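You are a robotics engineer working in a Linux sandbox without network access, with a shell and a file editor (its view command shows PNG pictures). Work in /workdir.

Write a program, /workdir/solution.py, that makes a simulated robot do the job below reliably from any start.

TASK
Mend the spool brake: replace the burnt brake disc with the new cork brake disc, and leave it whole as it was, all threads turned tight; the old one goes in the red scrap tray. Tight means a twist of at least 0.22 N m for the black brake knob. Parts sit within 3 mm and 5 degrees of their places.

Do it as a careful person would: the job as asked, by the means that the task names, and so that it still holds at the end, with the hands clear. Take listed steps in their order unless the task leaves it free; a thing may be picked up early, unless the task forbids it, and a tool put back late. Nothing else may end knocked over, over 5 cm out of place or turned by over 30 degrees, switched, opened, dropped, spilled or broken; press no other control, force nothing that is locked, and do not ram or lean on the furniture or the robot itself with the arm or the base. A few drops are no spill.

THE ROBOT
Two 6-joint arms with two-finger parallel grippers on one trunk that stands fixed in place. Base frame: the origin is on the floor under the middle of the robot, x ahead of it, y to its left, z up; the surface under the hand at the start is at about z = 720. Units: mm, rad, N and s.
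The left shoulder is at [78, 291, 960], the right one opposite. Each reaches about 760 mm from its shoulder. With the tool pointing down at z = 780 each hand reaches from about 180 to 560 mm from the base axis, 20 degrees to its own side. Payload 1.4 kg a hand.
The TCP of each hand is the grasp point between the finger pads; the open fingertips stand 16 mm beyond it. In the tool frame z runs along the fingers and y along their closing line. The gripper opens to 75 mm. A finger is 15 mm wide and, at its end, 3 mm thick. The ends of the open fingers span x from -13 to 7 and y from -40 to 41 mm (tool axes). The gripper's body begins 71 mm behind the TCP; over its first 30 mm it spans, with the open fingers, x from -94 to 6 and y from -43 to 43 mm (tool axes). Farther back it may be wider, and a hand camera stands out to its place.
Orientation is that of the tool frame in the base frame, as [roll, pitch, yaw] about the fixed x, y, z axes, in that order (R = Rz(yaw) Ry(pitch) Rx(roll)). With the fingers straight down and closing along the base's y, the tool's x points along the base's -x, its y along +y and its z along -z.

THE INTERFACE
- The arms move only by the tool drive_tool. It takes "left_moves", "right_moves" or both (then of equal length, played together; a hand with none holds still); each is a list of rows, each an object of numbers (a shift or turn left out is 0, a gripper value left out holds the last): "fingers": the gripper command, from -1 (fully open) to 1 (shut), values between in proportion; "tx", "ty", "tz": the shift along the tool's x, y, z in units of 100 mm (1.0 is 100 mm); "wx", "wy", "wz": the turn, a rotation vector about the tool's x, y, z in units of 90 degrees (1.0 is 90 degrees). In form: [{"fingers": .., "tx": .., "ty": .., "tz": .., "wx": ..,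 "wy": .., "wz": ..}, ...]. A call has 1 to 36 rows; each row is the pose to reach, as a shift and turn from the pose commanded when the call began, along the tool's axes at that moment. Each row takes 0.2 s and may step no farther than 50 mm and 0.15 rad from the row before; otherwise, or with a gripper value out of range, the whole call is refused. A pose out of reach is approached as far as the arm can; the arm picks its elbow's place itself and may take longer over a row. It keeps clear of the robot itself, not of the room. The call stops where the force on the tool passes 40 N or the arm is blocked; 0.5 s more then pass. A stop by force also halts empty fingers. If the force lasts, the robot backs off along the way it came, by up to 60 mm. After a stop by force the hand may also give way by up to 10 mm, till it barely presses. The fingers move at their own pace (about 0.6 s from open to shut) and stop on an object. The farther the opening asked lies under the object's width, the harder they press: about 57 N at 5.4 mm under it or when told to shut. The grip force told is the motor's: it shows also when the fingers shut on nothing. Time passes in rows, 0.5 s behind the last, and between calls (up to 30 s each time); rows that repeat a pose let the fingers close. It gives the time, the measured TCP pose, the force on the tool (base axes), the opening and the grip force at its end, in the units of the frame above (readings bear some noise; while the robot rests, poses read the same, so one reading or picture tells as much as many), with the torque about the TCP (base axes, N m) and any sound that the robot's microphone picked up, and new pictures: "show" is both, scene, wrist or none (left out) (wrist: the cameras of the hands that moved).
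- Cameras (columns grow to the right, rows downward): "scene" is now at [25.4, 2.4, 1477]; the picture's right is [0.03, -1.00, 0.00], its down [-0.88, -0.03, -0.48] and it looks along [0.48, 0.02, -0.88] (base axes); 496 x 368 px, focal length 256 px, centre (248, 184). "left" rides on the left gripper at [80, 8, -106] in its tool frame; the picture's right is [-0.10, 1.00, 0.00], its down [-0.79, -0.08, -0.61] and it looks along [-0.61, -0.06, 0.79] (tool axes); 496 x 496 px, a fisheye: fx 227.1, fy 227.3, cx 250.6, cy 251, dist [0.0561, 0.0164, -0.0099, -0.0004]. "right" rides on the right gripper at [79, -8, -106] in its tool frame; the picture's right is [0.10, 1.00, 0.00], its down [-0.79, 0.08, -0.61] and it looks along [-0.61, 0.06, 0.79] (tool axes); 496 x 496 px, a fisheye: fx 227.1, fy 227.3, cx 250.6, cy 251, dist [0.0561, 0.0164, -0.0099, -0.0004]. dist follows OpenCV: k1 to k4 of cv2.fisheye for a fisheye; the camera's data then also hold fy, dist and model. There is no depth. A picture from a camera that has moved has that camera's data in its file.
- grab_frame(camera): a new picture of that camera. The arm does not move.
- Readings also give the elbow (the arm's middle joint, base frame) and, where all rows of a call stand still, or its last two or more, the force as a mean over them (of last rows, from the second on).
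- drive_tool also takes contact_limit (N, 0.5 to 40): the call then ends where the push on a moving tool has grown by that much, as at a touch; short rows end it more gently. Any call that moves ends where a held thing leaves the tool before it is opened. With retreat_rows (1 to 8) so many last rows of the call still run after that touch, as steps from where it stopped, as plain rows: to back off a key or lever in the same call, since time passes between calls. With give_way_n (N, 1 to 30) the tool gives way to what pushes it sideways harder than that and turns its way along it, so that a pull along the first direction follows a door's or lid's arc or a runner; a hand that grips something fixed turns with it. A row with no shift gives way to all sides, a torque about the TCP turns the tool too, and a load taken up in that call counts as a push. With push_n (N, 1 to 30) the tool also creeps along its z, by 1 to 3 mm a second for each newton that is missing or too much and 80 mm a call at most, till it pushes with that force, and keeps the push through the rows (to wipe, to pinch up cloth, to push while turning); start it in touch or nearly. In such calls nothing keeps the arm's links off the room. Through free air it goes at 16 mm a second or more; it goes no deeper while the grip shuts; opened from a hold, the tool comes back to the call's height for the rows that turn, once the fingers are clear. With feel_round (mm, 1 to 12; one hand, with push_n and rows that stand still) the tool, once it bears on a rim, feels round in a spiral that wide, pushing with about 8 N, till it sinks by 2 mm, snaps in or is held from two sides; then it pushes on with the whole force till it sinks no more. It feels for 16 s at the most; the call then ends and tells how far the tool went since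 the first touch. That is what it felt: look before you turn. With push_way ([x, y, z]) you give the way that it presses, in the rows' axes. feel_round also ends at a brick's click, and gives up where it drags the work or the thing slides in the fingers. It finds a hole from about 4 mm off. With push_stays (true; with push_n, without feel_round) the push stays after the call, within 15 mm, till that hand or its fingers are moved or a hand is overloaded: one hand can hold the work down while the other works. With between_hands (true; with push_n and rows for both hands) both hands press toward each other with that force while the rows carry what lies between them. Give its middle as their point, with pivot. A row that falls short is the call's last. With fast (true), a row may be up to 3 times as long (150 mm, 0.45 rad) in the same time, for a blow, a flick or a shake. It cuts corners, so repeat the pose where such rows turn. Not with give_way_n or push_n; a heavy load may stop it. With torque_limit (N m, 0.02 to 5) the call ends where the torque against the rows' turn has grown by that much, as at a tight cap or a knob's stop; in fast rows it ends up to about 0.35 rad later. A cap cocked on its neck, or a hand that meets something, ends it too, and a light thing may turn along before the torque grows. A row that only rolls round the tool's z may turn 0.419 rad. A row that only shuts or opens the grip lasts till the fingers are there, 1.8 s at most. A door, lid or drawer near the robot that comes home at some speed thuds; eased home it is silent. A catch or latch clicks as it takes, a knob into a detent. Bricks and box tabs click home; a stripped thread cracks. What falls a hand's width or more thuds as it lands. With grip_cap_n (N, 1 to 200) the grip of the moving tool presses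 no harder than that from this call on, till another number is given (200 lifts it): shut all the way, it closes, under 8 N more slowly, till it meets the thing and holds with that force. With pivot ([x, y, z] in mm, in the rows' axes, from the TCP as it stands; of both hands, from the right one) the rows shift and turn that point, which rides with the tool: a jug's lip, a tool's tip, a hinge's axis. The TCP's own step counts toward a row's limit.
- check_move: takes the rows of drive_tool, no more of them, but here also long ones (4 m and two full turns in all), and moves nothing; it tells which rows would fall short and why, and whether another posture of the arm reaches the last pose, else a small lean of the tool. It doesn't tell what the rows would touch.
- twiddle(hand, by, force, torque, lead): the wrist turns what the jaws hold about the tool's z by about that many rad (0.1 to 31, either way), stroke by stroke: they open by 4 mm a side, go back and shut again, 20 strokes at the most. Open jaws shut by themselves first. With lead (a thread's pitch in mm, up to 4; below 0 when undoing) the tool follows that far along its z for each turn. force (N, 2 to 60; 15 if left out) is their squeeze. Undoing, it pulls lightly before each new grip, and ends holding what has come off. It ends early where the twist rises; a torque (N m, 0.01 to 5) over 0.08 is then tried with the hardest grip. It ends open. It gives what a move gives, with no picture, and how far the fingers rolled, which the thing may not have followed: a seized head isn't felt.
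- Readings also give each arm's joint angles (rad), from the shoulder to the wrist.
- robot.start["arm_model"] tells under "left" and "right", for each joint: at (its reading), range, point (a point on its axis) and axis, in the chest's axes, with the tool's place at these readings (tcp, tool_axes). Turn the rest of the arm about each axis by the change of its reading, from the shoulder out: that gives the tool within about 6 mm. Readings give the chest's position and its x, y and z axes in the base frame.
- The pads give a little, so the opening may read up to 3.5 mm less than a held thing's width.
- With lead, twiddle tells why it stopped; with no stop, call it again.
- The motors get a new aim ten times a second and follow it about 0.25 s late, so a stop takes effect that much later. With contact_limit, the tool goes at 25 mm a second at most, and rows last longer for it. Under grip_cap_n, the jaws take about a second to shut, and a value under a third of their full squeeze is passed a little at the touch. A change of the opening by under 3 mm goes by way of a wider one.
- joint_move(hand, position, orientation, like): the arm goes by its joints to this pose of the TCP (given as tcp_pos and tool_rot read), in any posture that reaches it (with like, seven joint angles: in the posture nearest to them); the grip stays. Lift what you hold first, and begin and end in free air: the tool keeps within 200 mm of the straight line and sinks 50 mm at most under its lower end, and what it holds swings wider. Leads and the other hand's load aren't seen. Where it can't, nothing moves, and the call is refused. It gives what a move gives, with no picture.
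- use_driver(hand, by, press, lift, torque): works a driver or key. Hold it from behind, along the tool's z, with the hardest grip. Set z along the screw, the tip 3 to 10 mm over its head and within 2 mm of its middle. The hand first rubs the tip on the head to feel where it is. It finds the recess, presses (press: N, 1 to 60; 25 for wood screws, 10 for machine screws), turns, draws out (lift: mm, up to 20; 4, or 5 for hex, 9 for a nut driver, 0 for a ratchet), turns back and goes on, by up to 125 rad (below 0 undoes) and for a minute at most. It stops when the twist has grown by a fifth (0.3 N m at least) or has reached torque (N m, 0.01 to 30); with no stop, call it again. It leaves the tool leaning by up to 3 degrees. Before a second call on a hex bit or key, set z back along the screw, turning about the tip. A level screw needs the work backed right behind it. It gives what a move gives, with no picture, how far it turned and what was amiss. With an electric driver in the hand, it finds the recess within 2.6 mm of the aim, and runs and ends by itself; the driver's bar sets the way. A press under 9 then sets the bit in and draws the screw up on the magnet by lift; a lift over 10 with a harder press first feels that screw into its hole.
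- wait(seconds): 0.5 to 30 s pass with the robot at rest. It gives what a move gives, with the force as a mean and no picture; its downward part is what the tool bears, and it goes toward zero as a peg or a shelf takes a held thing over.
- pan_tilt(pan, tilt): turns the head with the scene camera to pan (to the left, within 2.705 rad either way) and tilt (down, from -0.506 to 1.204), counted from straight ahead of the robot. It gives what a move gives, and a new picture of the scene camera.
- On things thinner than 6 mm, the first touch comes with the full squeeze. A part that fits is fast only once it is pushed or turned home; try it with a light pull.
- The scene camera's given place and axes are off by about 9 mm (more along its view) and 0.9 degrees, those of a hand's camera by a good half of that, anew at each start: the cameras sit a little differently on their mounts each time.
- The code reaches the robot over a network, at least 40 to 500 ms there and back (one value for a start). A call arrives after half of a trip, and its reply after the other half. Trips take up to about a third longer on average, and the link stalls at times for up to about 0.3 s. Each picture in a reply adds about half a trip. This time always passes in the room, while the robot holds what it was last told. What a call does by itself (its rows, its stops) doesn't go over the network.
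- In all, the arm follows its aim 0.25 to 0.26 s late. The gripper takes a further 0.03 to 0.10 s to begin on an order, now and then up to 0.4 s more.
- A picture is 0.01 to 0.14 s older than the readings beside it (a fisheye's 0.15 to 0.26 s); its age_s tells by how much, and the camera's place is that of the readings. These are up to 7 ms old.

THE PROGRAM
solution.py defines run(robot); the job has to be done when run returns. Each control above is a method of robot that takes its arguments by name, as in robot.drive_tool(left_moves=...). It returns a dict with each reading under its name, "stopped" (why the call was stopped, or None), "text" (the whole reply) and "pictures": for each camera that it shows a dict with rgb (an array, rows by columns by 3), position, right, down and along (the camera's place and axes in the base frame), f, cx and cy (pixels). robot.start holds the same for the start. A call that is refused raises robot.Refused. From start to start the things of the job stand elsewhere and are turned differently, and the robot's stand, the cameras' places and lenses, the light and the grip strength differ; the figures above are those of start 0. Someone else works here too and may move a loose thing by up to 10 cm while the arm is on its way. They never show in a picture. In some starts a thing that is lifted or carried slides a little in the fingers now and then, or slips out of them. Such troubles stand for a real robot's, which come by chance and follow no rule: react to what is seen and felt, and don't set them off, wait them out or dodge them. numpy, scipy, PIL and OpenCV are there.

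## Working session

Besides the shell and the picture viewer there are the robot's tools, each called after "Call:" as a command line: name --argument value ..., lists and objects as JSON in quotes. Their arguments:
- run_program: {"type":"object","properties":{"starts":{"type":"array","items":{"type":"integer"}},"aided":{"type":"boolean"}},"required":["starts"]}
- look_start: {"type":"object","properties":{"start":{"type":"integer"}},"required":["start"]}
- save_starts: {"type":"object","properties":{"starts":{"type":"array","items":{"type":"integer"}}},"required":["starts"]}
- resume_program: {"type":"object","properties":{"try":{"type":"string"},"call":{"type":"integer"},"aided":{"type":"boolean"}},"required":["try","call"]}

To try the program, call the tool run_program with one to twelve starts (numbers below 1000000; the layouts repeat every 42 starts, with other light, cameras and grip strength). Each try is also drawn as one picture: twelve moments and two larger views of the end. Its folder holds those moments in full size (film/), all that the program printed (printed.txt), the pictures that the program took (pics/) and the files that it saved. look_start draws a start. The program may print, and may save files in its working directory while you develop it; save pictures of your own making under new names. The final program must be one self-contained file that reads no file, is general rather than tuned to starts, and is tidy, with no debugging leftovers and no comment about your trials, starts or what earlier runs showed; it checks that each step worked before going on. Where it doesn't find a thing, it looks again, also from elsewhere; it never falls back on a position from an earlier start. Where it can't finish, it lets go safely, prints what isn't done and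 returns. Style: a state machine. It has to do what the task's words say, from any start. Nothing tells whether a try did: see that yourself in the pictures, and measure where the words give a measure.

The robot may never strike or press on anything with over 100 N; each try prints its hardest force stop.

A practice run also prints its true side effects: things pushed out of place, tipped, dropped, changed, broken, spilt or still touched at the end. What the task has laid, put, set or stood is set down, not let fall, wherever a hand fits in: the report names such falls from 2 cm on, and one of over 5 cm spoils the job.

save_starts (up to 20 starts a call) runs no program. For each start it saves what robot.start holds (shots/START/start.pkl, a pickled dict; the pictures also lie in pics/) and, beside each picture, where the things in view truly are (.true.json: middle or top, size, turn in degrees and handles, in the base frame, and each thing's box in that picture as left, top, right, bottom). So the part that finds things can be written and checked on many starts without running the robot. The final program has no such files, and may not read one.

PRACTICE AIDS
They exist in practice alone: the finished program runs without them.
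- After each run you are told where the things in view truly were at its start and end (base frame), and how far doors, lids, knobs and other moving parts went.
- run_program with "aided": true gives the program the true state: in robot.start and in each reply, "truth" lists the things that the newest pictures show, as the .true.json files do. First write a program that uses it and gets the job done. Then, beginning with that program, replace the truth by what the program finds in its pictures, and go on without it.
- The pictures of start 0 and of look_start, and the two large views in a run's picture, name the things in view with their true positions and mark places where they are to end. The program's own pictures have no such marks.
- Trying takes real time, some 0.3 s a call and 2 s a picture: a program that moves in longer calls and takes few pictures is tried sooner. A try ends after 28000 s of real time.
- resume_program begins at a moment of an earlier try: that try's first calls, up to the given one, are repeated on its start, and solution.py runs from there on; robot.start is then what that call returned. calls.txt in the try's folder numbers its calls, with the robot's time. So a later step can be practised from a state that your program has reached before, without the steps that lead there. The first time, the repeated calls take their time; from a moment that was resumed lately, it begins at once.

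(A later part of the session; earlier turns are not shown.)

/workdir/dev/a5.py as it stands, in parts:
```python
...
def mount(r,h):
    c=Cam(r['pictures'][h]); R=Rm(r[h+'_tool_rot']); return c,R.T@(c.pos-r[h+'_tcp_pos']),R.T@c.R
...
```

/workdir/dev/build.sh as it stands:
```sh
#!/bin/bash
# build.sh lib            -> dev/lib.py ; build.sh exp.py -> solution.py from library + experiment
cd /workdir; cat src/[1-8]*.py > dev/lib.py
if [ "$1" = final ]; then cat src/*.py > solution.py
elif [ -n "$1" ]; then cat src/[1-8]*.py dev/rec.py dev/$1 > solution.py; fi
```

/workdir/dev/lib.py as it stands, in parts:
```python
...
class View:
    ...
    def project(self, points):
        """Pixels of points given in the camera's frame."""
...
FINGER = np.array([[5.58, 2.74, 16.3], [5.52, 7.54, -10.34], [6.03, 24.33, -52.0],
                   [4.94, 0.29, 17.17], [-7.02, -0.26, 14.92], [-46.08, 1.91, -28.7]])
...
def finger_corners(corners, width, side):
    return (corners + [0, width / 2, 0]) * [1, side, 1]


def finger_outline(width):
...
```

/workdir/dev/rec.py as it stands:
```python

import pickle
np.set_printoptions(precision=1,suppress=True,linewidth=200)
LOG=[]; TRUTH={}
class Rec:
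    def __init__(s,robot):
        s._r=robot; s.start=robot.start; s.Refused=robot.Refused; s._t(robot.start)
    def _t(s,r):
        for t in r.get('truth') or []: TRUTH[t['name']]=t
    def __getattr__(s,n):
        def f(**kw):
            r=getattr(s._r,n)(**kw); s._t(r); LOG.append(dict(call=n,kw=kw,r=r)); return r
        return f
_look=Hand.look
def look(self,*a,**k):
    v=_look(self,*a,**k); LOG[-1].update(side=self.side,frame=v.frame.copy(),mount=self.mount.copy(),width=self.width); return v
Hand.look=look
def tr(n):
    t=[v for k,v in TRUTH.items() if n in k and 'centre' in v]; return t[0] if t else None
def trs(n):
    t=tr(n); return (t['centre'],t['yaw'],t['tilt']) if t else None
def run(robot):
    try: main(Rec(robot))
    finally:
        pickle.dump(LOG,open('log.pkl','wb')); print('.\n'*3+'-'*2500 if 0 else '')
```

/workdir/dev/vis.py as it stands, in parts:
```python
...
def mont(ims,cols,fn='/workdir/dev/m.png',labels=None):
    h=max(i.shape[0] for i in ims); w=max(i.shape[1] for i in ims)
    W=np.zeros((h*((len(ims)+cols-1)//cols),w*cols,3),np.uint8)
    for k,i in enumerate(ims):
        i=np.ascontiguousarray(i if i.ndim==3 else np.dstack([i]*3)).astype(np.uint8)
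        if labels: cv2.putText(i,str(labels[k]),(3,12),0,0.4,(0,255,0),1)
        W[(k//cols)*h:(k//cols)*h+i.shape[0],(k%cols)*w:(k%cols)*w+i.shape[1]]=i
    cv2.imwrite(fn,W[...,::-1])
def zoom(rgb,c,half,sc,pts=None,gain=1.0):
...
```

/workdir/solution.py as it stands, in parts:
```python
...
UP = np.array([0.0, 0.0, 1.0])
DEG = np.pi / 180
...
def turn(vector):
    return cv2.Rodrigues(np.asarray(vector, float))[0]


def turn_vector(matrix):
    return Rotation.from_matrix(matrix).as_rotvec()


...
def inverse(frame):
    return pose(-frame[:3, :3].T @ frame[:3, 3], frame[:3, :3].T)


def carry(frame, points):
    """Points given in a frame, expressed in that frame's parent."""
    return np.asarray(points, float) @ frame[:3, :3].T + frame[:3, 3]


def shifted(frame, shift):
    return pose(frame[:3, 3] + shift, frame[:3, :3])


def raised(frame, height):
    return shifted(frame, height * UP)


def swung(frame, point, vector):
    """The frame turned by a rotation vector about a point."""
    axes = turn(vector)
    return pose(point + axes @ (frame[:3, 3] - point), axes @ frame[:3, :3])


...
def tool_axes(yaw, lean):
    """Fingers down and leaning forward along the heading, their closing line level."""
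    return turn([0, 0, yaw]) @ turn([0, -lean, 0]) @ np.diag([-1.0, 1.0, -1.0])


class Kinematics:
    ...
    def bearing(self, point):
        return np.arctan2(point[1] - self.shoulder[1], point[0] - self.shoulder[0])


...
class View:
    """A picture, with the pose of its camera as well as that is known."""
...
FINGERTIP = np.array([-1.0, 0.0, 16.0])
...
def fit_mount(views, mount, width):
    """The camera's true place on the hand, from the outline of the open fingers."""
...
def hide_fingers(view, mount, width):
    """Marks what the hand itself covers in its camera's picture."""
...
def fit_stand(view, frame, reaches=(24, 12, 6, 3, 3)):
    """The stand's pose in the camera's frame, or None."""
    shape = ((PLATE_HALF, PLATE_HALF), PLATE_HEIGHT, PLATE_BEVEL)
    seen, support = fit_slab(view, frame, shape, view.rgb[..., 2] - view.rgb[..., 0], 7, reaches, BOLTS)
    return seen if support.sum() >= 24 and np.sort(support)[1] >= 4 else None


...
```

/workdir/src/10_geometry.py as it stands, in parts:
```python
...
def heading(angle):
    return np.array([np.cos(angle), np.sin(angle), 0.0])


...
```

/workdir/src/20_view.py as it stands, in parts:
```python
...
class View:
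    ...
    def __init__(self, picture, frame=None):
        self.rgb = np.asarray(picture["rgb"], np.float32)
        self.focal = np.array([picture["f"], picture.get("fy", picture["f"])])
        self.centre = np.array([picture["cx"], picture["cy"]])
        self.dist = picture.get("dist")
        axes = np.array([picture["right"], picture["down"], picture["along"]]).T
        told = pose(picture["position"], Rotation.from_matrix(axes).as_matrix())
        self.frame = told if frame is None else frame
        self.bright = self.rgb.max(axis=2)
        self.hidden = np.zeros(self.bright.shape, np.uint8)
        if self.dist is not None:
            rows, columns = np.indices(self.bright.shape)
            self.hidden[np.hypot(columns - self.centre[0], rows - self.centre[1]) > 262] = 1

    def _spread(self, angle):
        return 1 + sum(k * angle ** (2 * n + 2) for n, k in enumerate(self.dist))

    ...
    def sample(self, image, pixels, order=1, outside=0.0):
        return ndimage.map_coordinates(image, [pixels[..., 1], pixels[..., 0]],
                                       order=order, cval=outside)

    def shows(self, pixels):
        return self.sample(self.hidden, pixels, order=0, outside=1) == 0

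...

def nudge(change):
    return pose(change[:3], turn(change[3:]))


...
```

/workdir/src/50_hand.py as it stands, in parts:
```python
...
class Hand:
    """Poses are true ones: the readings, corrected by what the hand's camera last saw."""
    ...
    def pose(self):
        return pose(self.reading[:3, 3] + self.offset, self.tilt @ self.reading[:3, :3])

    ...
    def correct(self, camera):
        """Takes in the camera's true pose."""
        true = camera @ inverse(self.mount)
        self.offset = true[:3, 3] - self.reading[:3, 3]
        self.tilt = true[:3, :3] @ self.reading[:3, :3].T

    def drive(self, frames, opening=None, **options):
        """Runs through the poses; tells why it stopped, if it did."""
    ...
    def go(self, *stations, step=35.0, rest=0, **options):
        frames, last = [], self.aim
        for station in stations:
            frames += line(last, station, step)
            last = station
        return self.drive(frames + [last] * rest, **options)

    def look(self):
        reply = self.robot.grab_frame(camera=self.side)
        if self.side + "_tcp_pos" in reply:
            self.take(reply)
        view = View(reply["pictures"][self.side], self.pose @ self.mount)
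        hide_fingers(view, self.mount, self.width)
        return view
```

```bash
cd /workdir/dev; cat > a8.py <<'E'
from lib import *
import pickle
np.set_printoptions(precision=2,suppress=True,linewidth=200)
L=pickle.load(open('../runs/006_start0/log.pkl','rb'))
for e in L[:20]:
    r=e['r']
    if e['call']!='grab_frame': print(e['call'],r['clock'],r['right_tcp_pos'],r['right_joint angles'],[l for l in r['text'].split('\n') if not l.startswith(('left_','right_','chest','head','clock','right joints'))])
print(L[2]['r'].keys())
E
python3 a8.py
```

```text
drive_tool 1.9 [307.6, -122.0, 957.1] [0.546, 0.283, 0.0, 1.593, 1.279, 1.567, 0.541] ["left joints allow a turn about the tool's z of: [2.094, -2.269]"]
drive_tool 4.4 [413.3, -9.1, 895.9] [0.689, 0.785, 0.0, 1.052, 1.127, 1.573, 0.007] []
drive_tool 8.4 [423.1, -5.9, 839.9] [0.693, 1.239, 0.0, 0.443, 1.496, 1.583, -0.075] []
drive_tool 9.8 [417.1, -10.3, 837.8] [0.691, 1.258, 0.0, 0.419, 1.538, 1.578, -0.079] ['right hand out of reach, approached as far as the arm can: row 2 (row 2: joint 4 at its end (1 is at the shoulder); short by 5.0 mm and 0.017 rad)']
drive_tool 11.3 [418.3, -10.2, 842.0] [0.689, 1.26, 0.0, 0.4, 1.55, 1.574, -0.086] ['right hand out of reach, approached as far as the arm can: row 2 (row 2: joint 4 at its end (1 is at the shoulder); short by 7.0 mm and 0.0 rad)']
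drive_tool 12.8 [416.3, -11.4, 844.4] [0.689, 1.227, 0.0, 0.456, 1.527, 1.571, -0.091] ['right hand out of reach, approached as far as the arm can: row 2 (row 2: joint 4 at its end (1 is at the shoulder); short by 6.0 mm and 0.0 rad)']
drive_tool 15.2 [428.8, -5.8, 823.5] [0.677, 1.326, 0.0, 0.333, 1.524, 1.56, -0.086] []
drive_tool 17.3 [432.5, -3.9, 833.8] [0.675, 1.325, 0.0, 0.293, 1.541, 1.562, -0.084] []
twiddle 82.8 [421.6, -10.0, 823.1] [0.757, 0.82, 0.0, 1.293, 1.066, 1.553, -1.993] ['fingers rolled: -1.676', 'strokes: 5']
twiddle 145.0 [418.5, -8.7, 807.3] [0.763, 0.838, 0.0, 1.33, 1.026, 1.557, -2.054] ['fingers rolled: -0.052', 'strokes: 3']
dict_keys(['stopped', 'text', 'taken', 'truth', 'pictures'])
```

```bash
cd /workdir; python3 - <<'E'
s=open('src/50_hand.py').read()
i=s.index('    def look(self):')
s=s[:i]+'''    def view(self):
        view = View(self.reply["pictures"][self.side], self.pose @ self.mount)
        hide_fingers(view, self.mount, self.width)
        return view

    def look(self, *stations, **options):
        """Moves, comes to rest and takes a picture."""
        self.go(*stations, rest=2, show="wrist", **options)
        return self.view()

'''
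open('src/50_hand.py','w').write(s)
s=open('dev/rec.py').read().replace('Hand.look','Hand.view').replace("; print('.\\n'*3+'-'*2500 if 0 else '')","")
open('dev/rec.py','w').write(s)
E
cat > dev/e2.py <<'E'
def main(robot):
    H=Hand(robot,'right'); O=Hand(robot,'left')
    t=tr('spindle'); S=pose(t['centre'][:2]+[720],turn([0,0,t['yaw']*DEG])); C=S[:3,3]
    O.go(pose([280,330,980],tool_axes(0,0)))
    yaw=H.arm.bearing(C); LEAN=15*DEG
    def grip(z,dy=0,c=C): 
        A=tool_axes(yaw+dy,LEAN); return pose(np.r_[c[:2],z]-A@FINGERTIP,A)
    v=H.look(grip(880))
    H.mount,sh=fit_mount([v,View(robot.start['pictures']['right'])],H.mount,75); print('mount',H.mount[:3,3],sh)
    def see(v):
        s=fit_stand(v,S)
        if s is None: print('no stand'); return
        H.correct(S@inverse(s))
    def servo(T,n=3):
        aim=T
        for i in range(n):
            via=swung(shifted(aim,12*UP+6*T[:3,1]),T[:3,3],UP*0.03)
            see(H.look(via,aim,step=6)); e=T[:3,3]-H.pose[:3,3]; w=turn_vector(T[:3,:3]@H.pose[:3,:3].T); print('  servo',e,w/DEG,H.offset)
            aim=pose(H.aim[:3,3]+e,turn(w)@H.aim[:3,:3])
        return aim
    def st(s): print(s,H.reply['stopped'],'tip',carry(H.pose,FINGERTIP)-C,'aim',carry(H.aim,FINGERTIP)-C,'w',H.width,'F',H.force,'M',H.moment*100,trs('knob'),[l for l in H.reply['text'].split('\n') if not l.startswith(('left','right_','chest','head','clock','right joints'))])
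    see(H.look())
    a=servo(grip(825),4)
    A=45*DEG; offs=[]
    for dy in (A,0,-A):
        see(H.look(grip(825,dy))); offs.append(np.r_[H.offset,turn_vector(H.tilt)]); print('station',H.offset,turn_vector(H.tilt)/DEG)
    co=np.polyfit([A,0,-A],np.array(offs),2)
    def G(z,dy):
        o=co[0]*dy*dy+co[1]*dy+co[2]; T=grip(z,dy)
        return pose(T[:3,3]-o[:3]+H.offset,H.tilt@turn(o[3:]).T@T[:3,:3])
    z=801
    see(H.look(G(z,-A),step=6,opening=60)); st('down')
    for i in range(36):
        H.drive([G(z,-A)]*3,opening=0); 
        if i<2: see(H.look()); st('shut')
        H.drive([G(z,d) for d in np.linspace(-A,A,13)[1:]])
        see(H.look()); st('turned'); z0=H.pose[2,3]
        see(H.look(G(z+10,A),step=4)); st('   pull')
        if H.pose[2,3]-z0>4: break
        H.drive([G(z+5,A),G(z,A)]); H.drive([G(z,A)]*2,opening=58)
        H.drive([G(z,d) for d in np.linspace(A,-A,13)[1:]]); z=801+tr('knob')['centre'][2]-804
    see(H.look(raised(H.aim,30),step=8)); st('up')
E
dev/build.sh e2.py; sed -i 's/^        pickle.dump(LOG/        pickle.dump(LOG/' solution.py
cat >> dev/rec.py <<'E'
_p=print; _f=open('out.txt','w')
def print(*a): _p(*a,file=_f,flush=True)
E
dev/build.sh e2.py
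```

```text
(no output)
```

Call:
run_program --starts '[0]' --aided true

```text
start 0: the program ran to its end; ended at 348 s after 179 calls; force stops 0; side effects: brake knob is still touched; picture: runs/007_start0/film.png
truly, at the start (base frame, mm): orange spindle stand middle [416.0, -6.0, 761.0], turned -130.0 degrees; new cork brake disc middle [339.0, 273.0, 745.0], turned -89.0 degrees; grey spool hub middle [416.0, -6.0, 762.0], turned -130.0 degrees; red spring bush middle [416.0, -6.0, 786.0], turned -130.0 degrees; black brake knob middle [416.0, -6.0, 804.0], turned -130.0 degrees; brake scrap top [429.0, -202.0, 724.0], turned -93.0 degrees; red scrap tray middle [429.0, -202.0, 735.0], turned -93.0 degrees; peg board middle [365.0, 231.0, 735.0], turned -89.0 degrees; blue work t-shirt middle [382.0, -442.0, 768.0]; spool brake leaflet middle [680.0, -71.0, 853.0], turned -100.0 degrees; grey laundry tray middle [360.0, -450.0, 750.0], turned 180.0 degrees
truly, at the end (base frame, mm): orange spindle stand middle [416.0, -5.0, 761.0], turned -130.0 degrees; new cork brake disc middle [339.0, 273.0, 745.0], turned -89.0 degrees; grey spool hub middle [416.0, -5.0, 762.0], turned -130.0 degrees; red spring bush middle [416.0, -5.0, 786.0], turned -130.0 degrees; black brake knob middle [414.0, -6.0, 845.0], turned -155.0 degrees; brake scrap top [429.0, -202.0, 724.0], turned -93.0 degrees; red scrap tray middle [429.0, -202.0, 735.0], turned -93.0 degrees; spool brake leaflet middle [680.0, -71.0, 853.0], turned -100.0 degrees; peg board middle [365.0, 231.0, 735.0], turned -89.0 degrees; folded blue t-shirt middle [377.0, 518.0, 749.0], turned -89.0 degrees; folded blue t-shirt middle [382.0, 522.0, 729.0], turned -91.0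 degrees; blue work t-shirt middle [382.0, -442.0, 768.0]
```

```bash
cd /workdir; d=$(ls -d runs/* | tail -1); echo $d; sed 's/\.0,/,/g; s/  */ /g' $d/out.txt | cut -c1-190 | awk 'NR<16 || NR%5==0' | head -30; echo ...;  sed 's/\.0,/,/g; s/  */ /g' $d/out.txt | tail -7; wc -l $d/out.txt
```

```text
runs/007_start0
mount [ 78.7 -10.7 -110.8] 0.8947368421052632
 servo [ 1.9 -1.9 -0.9] [ 0. 0.1 -0.6] [-7.6 4.3 4.9]
 servo [-1.2 -1.7 -3. ] [-0.2 0.3 0. ] [-7.5 4.4 5. ]
 servo [ 0.1 -0.2 -0.3] [ 0. -0.1 -0.3] [-7.6 4.3 5. ]
 servo [ 0.3 -0.2 0.6] [0.2 0.1 0.1] [-7.9 4.8 4.9]
station [-6.6 0.4 3.9] [ 2.8 -1.7 -3.8]
station [-6.9 3.1 4.6] [ 2.6 -2. -3.9]
station [-6.3 7.7 4. ] [ 2.4 -3.5 -3.7]
down None tip [ 0.3 2. 83.7] aim [-1.2 0.7 80.7] w 59.9 F [-0.3 0.8 -0.6] M [-5. 2. -1.] ([416, -6, 804.0], -130, 0) []
shut None tip [-0.4 0. 83.4] aim [-1. 0.1 80.5] w 41.7 F [1.7 3.3 2.1] M [-50. 4. -2.] ([416, -6, 804.0], -130, 0) []
turned None tip [ 0.6 -0.6 83.7] aim [ 0.7 -1.4 80.6] w 41.6 F [-2.7 -1.8 0.1] M [ 28. -58. -5.] ([416, -6, 804.0], -41, 0) []
 pull None tip [ 0.5 -0.5 83.7] aim [ 0.6 -1.3 90.4] w 41.6 F [-2.8 -1.7 -4.1] M [ 26. -49. -5.] ([416, -6, 804.0], -41, 0) []
shut None tip [-0.8 0.1 82.3] aim [-0.8 -0.3 80.3] w 41.7 F [-0.5 -0.6 1.2] M [ 13. -10. 0.] ([416, -6, 804.0], -40, 0) []
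turned None tip [ 0.4 -0.8 82.6] aim [ 0.8 -1.2 80.6] w 41.7 F [-0.8 -0.3 0.3] M [ 7. 14. -7.] ([416, -6, 805.0], 48, 0) []
 pull None tip [ 0.5 -1. 82.6] aim [ 0.8 -1.4 90.3] w 41.7 F [-3.1 -3.1 -4.9] M [ 24. -49. -6.] ([416, -6, 805.0], 49, 0) []
turned None tip [ 0.3 -2.1 83.3] aim [ 0.8 -1.6 81.4] w 42.0 F [-2.9 -2.6 0.1] M [ 33. -51. -6.] ([416, -5, 806.0], -44, 0) []
 pull None tip [ 0.4 -2.4 84.1] aim [ 0.8 -1.8 92.3] w 41.7 F [-3.7 -1.7 -4.5] M [ 22. -57. -6.] ([416, -5, 806.0], 135, 0) []
turned None tip [ 0.3 -1.6 85.6] aim [ 0.6 -1.5 83.6] w 42.0 F [-1.7 -2. 0.1] M [16. 12. -7.] ([416, -5, 808.0], 42, 0) []
 pull None tip [ 0.3 -2.1 86.1] aim [ 0.8 -1.5 94.4] w 42.2 F [-2.6 -2.5 -4.4] M [ 4. 3. -9.] ([416, -5, 808.0], -139, 0) []
turned None tip [ 0.2 -2.2 87. ] aim [ 1.1 -1.6 85.5] w 42.2 F [-1.2 -2.4 0.1] M [14. -2. -1.] ([416, -5, 809.0], 127, 0) []
 pull None tip [ 0.3 -1.9 87.9] aim [ 0.9 -1.6 96.2] w 42.0 F [-2.9 -2.3 -3.2] M [ 25. -43. -3.] ([416, -5, 810.0], -56, 0) []
turned None tip [ 0.1 -2.6 89. ] aim [ 0.9 -1.9 87.6] w 41.7 F [-1. -2.1 0.2] M [10. 21. -3.] ([416, -5, 811.0], -151, 0) []
 pull None tip [ 0.2 -2.4 90.3] aim [ 0.9 -1.6 98.2] w 41.9 F [-4.4 -3.3 -4.3] M [ 34. -48. -7.] ([416, -5, 812.0], 26, 0) []
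up None tip [ -0.9 -2.8 123.1] aim [ 1. -1.4 128.4] w 41.7 F [ 0.5 0. -0.5] M [ 2. -3. -4.] ([414, -6, 845.0], -155, 2) []
...
turned None tip [ 0.2 -2.3 90.3] aim [ 0.7 -1.7 88.7] w 41.9 F [-2.3 -2.8 0.4] M [ 36. -42. -1.] ([416, -5, 812.0], 26, 0) []
 pull None tip [ 0.2 -2.4 90.3] aim [ 0.9 -1.6 98.2] w 41.9 F [-4.4 -3.3 -4.3] M [ 34. -48. -7.] ([416, -5, 812.0], 26, 0) []
turned None tip [ 0.3 -2.2 90.9] aim [ 0.7 -1.7 88.6] w 41.9 F [-2.6 -2.1 0.3] M [ 35. -40. -6.] ([416, -5, 812.0], 115, 0) []
 pull None tip [ 0.4 -2.4 91. ] aim [ 1.1 -2. 98.3] w 41.9 F [-3.6 -2. -3.7] M [ 32. -54. -9.] ([416, -5, 812.0], 116, 0) []
turned None tip [ 0.5 -1.2 91.1] aim [ 0.9 -1.5 88.6] w 41.7 F [-2.1 -0.6 -0.1] M [ 0. -5. -4.] ([416, -5, 813.0], -155, 1) []
 pull None tip [-1. -2.8 95.3] aim [ 0.8 -1.9 98.2] w 41.7 F [-0.6 0. -0.8] M [-4. -4. -3.] ([414, -6, 817.0], -155, 2) []
up None tip [ -0.9 -2.8 123.1] aim [ 1. -1.4 128.4] w 41.7 F [ 0.5 0. -0.5] M [ 2. -3. -4.] ([414, -6, 845.0], -155, 2) []
60 runs/007_start0/out.txt
```

```bash
cd /workdir; python3 - <<'E'
import pickle,numpy as np
L=pickle.load(open('runs/007_start0/log.pkl','rb'))
m=[e for e in L if 'mount' in e][-1]['mount']
am=pickle.load(open('shots/0/start.pkl','rb'))
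open('dev/r0.py','w').write(f"MOUNT=np.array({m.tolist()})\nAM={am['arm_model']}\n")
E
cat dev/r0.py > dev/e3.py; cat >> dev/e3.py <<'E'
def main(robot):
    print(robot.start.keys()); robot.start.setdefault('arm_model',AM)
    H=Hand(robot,'right'); H.mount=MOUNT; H.offset=np.array([-7,3,4.6]); H.tilt=turn(np.array([2.6,-2,-3.9])*DEG)
    S=pose([416,-5.5,720],turn([0,0,-130*DEG])); C=S[:3,3]
    LEAN=15*DEG
    def grip(z,c=C,dy=0,lean=LEAN): 
        A=tool_axes(H.arm.bearing(c)+dy,lean); return pose(np.r_[c[:2],z]-A@FINGERTIP,A)
    def see(v):
        s=fit_stand(v,S)
        if s is None: print('no stand'); return
        H.correct(S@inverse(s))
    def servo(T,n=3,**k):
        aim=T
        for i in range(n):
            via=swung(shifted(aim,12*UP+6*T[:3,1]),T[:3,3],UP*0.03)
            see(H.look(via,aim,step=6,**k)); e=T[:3,3]-H.pose[:3,3]; w=turn_vector(T[:3,:3]@H.pose[:3,:3].T)
            aim=pose(H.aim[:3,3]+e,turn(w)@H.aim[:3,:3])
        print('  servo',e,w/DEG,H.offset)
        return aim
    def st(s,n): print(s,len(LOG),H.reply['stopped'],'tip',carry(H.pose,FINGERTIP),'aim',carry(H.aim,FINGERTIP),'w',H.width,'F',H.force,trs(n),[l for l in H.reply['text'].split('\n') if not l.startswith(('left','right_','chest','head','clock','right joints'))])
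    def put(c,z,n,zt=850):
        see(H.look(grip(zt),grip(zt,c),grip(z+25,c))); st('hover',n)
        see(H.look(grip(z-6,c),step=5)); st('down',n)
        see(H.look(opening=75)); st('open',n); see(H.look(grip(z+30,c),step=10)); st('left',n); H.go(grip(850,c),grip(850))
    def take(z,n):
        a=servo(grip(z+30),opening=75); see(H.look(raised(a,-30),step=6)); st('around',n)
        H.drive([H.aim]*3,opening=0); see(H.look()); st('shut',n); see(H.look(grip(830),step=8)); st('lifted',n)
    put([300,-60],729,'knob')
    take(784,'bush'); put([300,-130],724,'bush')
    take(760,'hub'); put([280,40],736,'hub')
    see(H.look(grip(840))); st('bare','burnt'); print(tr('burnt'))
    H.look(grip(770,C-70*heading(H.arm.bearing(C)),0,35*DEG)); H.look(grip(840))
    take(737,'burnt'); put([429,-202],723.5,'burnt')
    see(H.look(grip(820))); H.look(grip(770,C-70*heading(H.arm.bearing(C)),0,35*DEG)); st('side','burnt'); H.look(grip(840))
E
dev/build.sh e3.py
```

```text
(no output)
```

Call:
resume_program --try "runs/007_start0" --call 179 --aided true

```text
start 0: the program ran to its end; ended at 454 s after 47 calls; force stops 1, the hardest at 41 N; side effects: none; picture: runs/008_start0/film.png
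truly, at the start (base frame, mm): orange spindle stand middle [416.0, -6.0, 761.0], turned -130.0 degrees; new cork brake disc middle [339.0, 273.0, 745.0], turned -89.0 degrees; grey spool hub middle [416.0, -6.0, 762.0], turned -130.0 degrees; red spring bush middle [416.0, -6.0, 786.0], turned -130.0 degrees; black brake knob middle [416.0, -6.0, 804.0], turned -130.0 degrees; brake scrap top [429.0, -202.0, 724.0], turned -93.0 degrees; red scrap tray middle [429.0, -202.0, 735.0], turned -93.0 degrees; peg board middle [365.0, 231.0, 735.0], turned -89.0 degrees; blue work t-shirt middle [382.0, -442.0, 768.0]; spool brake leaflet middle [680.0, -71.0, 853.0], turned -100.0 degrees; grey laundry tray middle [360.0, -450.0, 750.0], turned 180.0 degrees
truly, at the end (base frame, mm): orange spindle stand middle [260.0, 26.0, 773.0], turned -112.0 degrees; new cork brake disc middle [339.0, 273.0, 745.0], turned -89.0 degrees; grey spool hub middle [300.0, -125.0, 738.0], turned -133.0 degrees; red spring bush middle [300.0, -125.0, 762.0], turned -133.0 degrees; black brake knob middle [296.0, -66.0, 734.0], turned 173.0 degrees; burnt brake disc middle [261.0, 23.0, 753.0], turned -112.0 degrees; brake scrap top [433.0, -188.0, 724.0], turned -94.0 degrees; red scrap tray middle [433.0, -188.0, 735.0], turned -94.0 degrees; spool brake leaflet middle [680.0, -71.0, 853.0], turned -100.0 degrees; peg board middle [365.0, 231.0, 735.0], turned -89.0 degrees; folded blue t-shirt middle [377.0, 518.0, 749.0], turned -89.0 degrees; folded blue t-shirt middle [382.0, 522.0, 729.0], turned -91.0 degrees; blue work t-shirt middle [382.0, -442.0, 768.0]
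```

```bash
cd /workdir; cat > dev/out.sh <<'E'
#!/bin/bash
d=${1:-$(ls -d /workdir/runs/* | tail -1)}; echo $d; sed 's/\.0,/,/g; s/  */ /g; s/ None//; s/ \[\]$//' $d/out.txt | cut -c1-220
E
chmod +x dev/out.sh; dev/out.sh
```

```text
/workdir/runs/008_start0
dict_keys(['stopped', 'text', 'clock', 'left_tcp_pos', 'left_tool_rot', 'left_ft_force', 'left_mean force', 'left_moment', 'left_width', 'left_grip_force', 'left_joint angles', 'left_elbow', 'right_tcp_pos', 'right_tool_
hover 1 tip [298.8 -62.3 761. ] aim [296.3 -64.2 754.5] w 41.5 F [ 1.1 -0.3 0.5] ([303, -56, 763.0], 167, 1)
down 2 tip [300.9 -59.4 730.4] aim [300.1 -60.6 723.2] w 41.5 F [-0.8 -1.3 2.2] ([305, -53, 732.0], 167, 1)
no stand
open 3 tip [301.6 -59. 729. ] aim [300.1 -60.6 723.2] w 74.8 F [-0.7 -0.9 0.4] ([305, -53, 732.0], 167, 0)
left 4 tip [300.3 -58.2 760.2] aim [299.8 -59.1 758.6] w 74.8 F [ 0.6 -0.9 -0.8] ([305, -53, 732.0], 167, 0)
 servo [ 1.1 -0.8 -0.4] [ 0. 0.2 -0.1] [-8.5 4.8 4.7]
around 9 tip [417. -5.4 784.4] aim [415.4 -10.6 775.4] w 74.8 F [ 0.1 -0.2 0.8] ([416, -5, 786.0], -130, 0)
shut 11 tip [417.1 -5.6 783.4] aim [415.5 -10.6 775.2] w 47.4 F [-1.7 -0.5 0.1] ([416, -5, 786.0], -130, 0)
lifted 12 tip [416.4 -6.9 827.7] aim [417.7 -6.5 829.7] w 47.4 F [ 0.4 -0.8 -0.8] ([414, -7, 830.0], -130, 0)
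no stand
hover 13 tip [ 302.6 -124.9 756.9] aim [ 300. -130. 749.] w 47.4 F [-0.7 -0.4 3.8] ([301, -125, 762.0], -133, 0)
no stand
down 14 stopped in row 9 (right hand): the force on the tool passed its limit at 41 N (the readings are from after the stop); the commanded pose is now the measured one tip [ 301.3 -125.7 757.1] aim [ 301.3 -125.7 757.1]
open 15 tip [ 278.3 -135.5 771.3] aim [ 278.2 -135.7 771.3] w 74.8 F [0.3 1.1 1.4] ([300, -125, 762.0], -133, 0) ['stops so far: 1, the hardest at 41 N']
no stand
left 16 tip [ 298.8 -130.4 753.5] aim [ 300. -130. 754.] w 74.8 F [-1.9 0.6 1.9] ([300, -125, 762.0], -133, 0) ['stops so far: 1, the hardest at 41 N']
 servo [-1.7 -1.3 -0.5] [-0.1 0.5 0. ] [-8.2 4.2 4.9]
around 21 tip [416.9 -5.7 759.8] aim [415.6 -7.6 759. ] w 74.8 F [0.7 0.3 0.6] ([300, -125, 738.0], -133, 0) ['stops so far: 1, the hardest at 41 N']
shut 23 tip [416.3 -6. 758.8] aim [416. -7.9 758.5] w 15.8 F [-0.7 -0.2 0.7] ([300, -125, 738.0], -133, 0) ['stops so far: 1, the hardest at 41 N']
no stand
lifted 24 tip [394.4 -23.5 768.9] aim [416. -5.5 830. ] w 15.8 F [ -0.7 1. -18.1] ([300, -125, 738.0], -133, 0) ['stops so far: 1, the hardest at 41 N']
no stand
hover 25 tip [269. 27.7 771.4] aim [280. 40. 761.] w 15.4 F [-4.8 -0.2 9.9] ([300, -125, 738.0], -133, 0) ['stops so far: 1, the hardest at 41 N']
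no stand
down 26 tip [268.8 27.5 770.6] aim [280. 40. 730.] w 15.4 F [-6.5 -3.7 25.2] ([300, -125, 738.0], -133, 0) ['stops so far: 1, the hardest at 41 N']
no stand
open 27 tip [275.3 51. 747. ] aim [280. 40. 730.] w 74.2 F [-3.5 1.7 9.2] ([300, -125, 738.0], -133, 0) ['stops so far: 1, the hardest at 41 N']
no stand
left 28 tip [278.3 41.7 761.8] aim [280. 40. 766.] w 74.4 F [ 0.3 1.8 -1.1] ([300, -125, 738.0], -133, 0) ['stops so far: 1, the hardest at 41 N']
no stand
bare 30 tip [416.4 -4.9 840.7] aim [416. -5.5 840. ] w 74.4 F [-0.3 -0.2 0.9] ([261, 23, 753.0], -112, 8) ['stops so far: 1, the hardest at 41 N']
{'name': 'burnt brake disc', 'centre': [261, 23, 753.0], 'size': [56, 56, 6.0], 'yaw': -112, 'tilt': 8, 'foot_top_z': [745, 762.0]}
no stand
no stand
no stand
 servo [0.6 0.1 0.4] [ 0.1 0.2 -0.1] [-7.8 3.8 4. ]
no stand
around 36 tip [415.2 -6.5 737.9] aim [415.2 -6.4 737.3] w 74.4 F [-1.2 0.2 0. ] ([261, 23, 753.0], -112, 8) ['stops so far: 1, the hardest at 41 N']
no stand
shut 38 tip [415.1 -6.6 736.4] aim [415.2 -6.4 737.3] w 0.0 F [-1.2 -0.7 0.4] ([261, 23, 753.0], -112, 8) ['stops so far: 1, the hardest at 41 N']
no stand
lifted 39 tip [415.3 -7.2 821.7] aim [416. -5.5 830. ] w 0.0 F [-0.5 0.5 -0.8] ([261, 23, 753.0], -112, 8) ['stops so far: 1, the hardest at 41 N']
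no stand
hover 40 tip [ 432.3 -202.5 748.1] aim [ 429. -202. 748.5] w 0.0 F [0.3 0.3 0.2] ([261, 23, 753.0], -112, 8) ['stops so far: 1, the hardest at 41 N']
no stand
down 41 tip [ 431.1 -202. 726.2] aim [ 429. -202. 717.5] w 0.0 F [-1. 0.1 6.4] ([261, 23, 753.0], -112, 8) ['stops so far: 1, the hardest at 41 N']
no stand
open 42 tip [ 438.3 -200.6 727. ] aim [ 429. -202. 717.5] w 74.9 F [-0.8 -1. 5.6] ([261, 23, 753.0], -112, 8) ['stops so far: 1, the hardest at 41 N']
no stand
left 43 tip [ 428.4 -202.8 747.4] aim [ 429. -202. 753.5] w 75.0 F [ 0.4 -0.6 -0.6] ([261, 23, 753.0], -112, 8) ['stops so far: 1, the hardest at 41 N']
no stand
side 46 tip [361.1 -50.6 762.7] aim [362.1 -50.1 770. ] w 75.0 F [ 0.6 1.3 -1.2] ([261, 23, 753.0], -112, 8) ['stops so far: 1, the hardest at 41 N']
```

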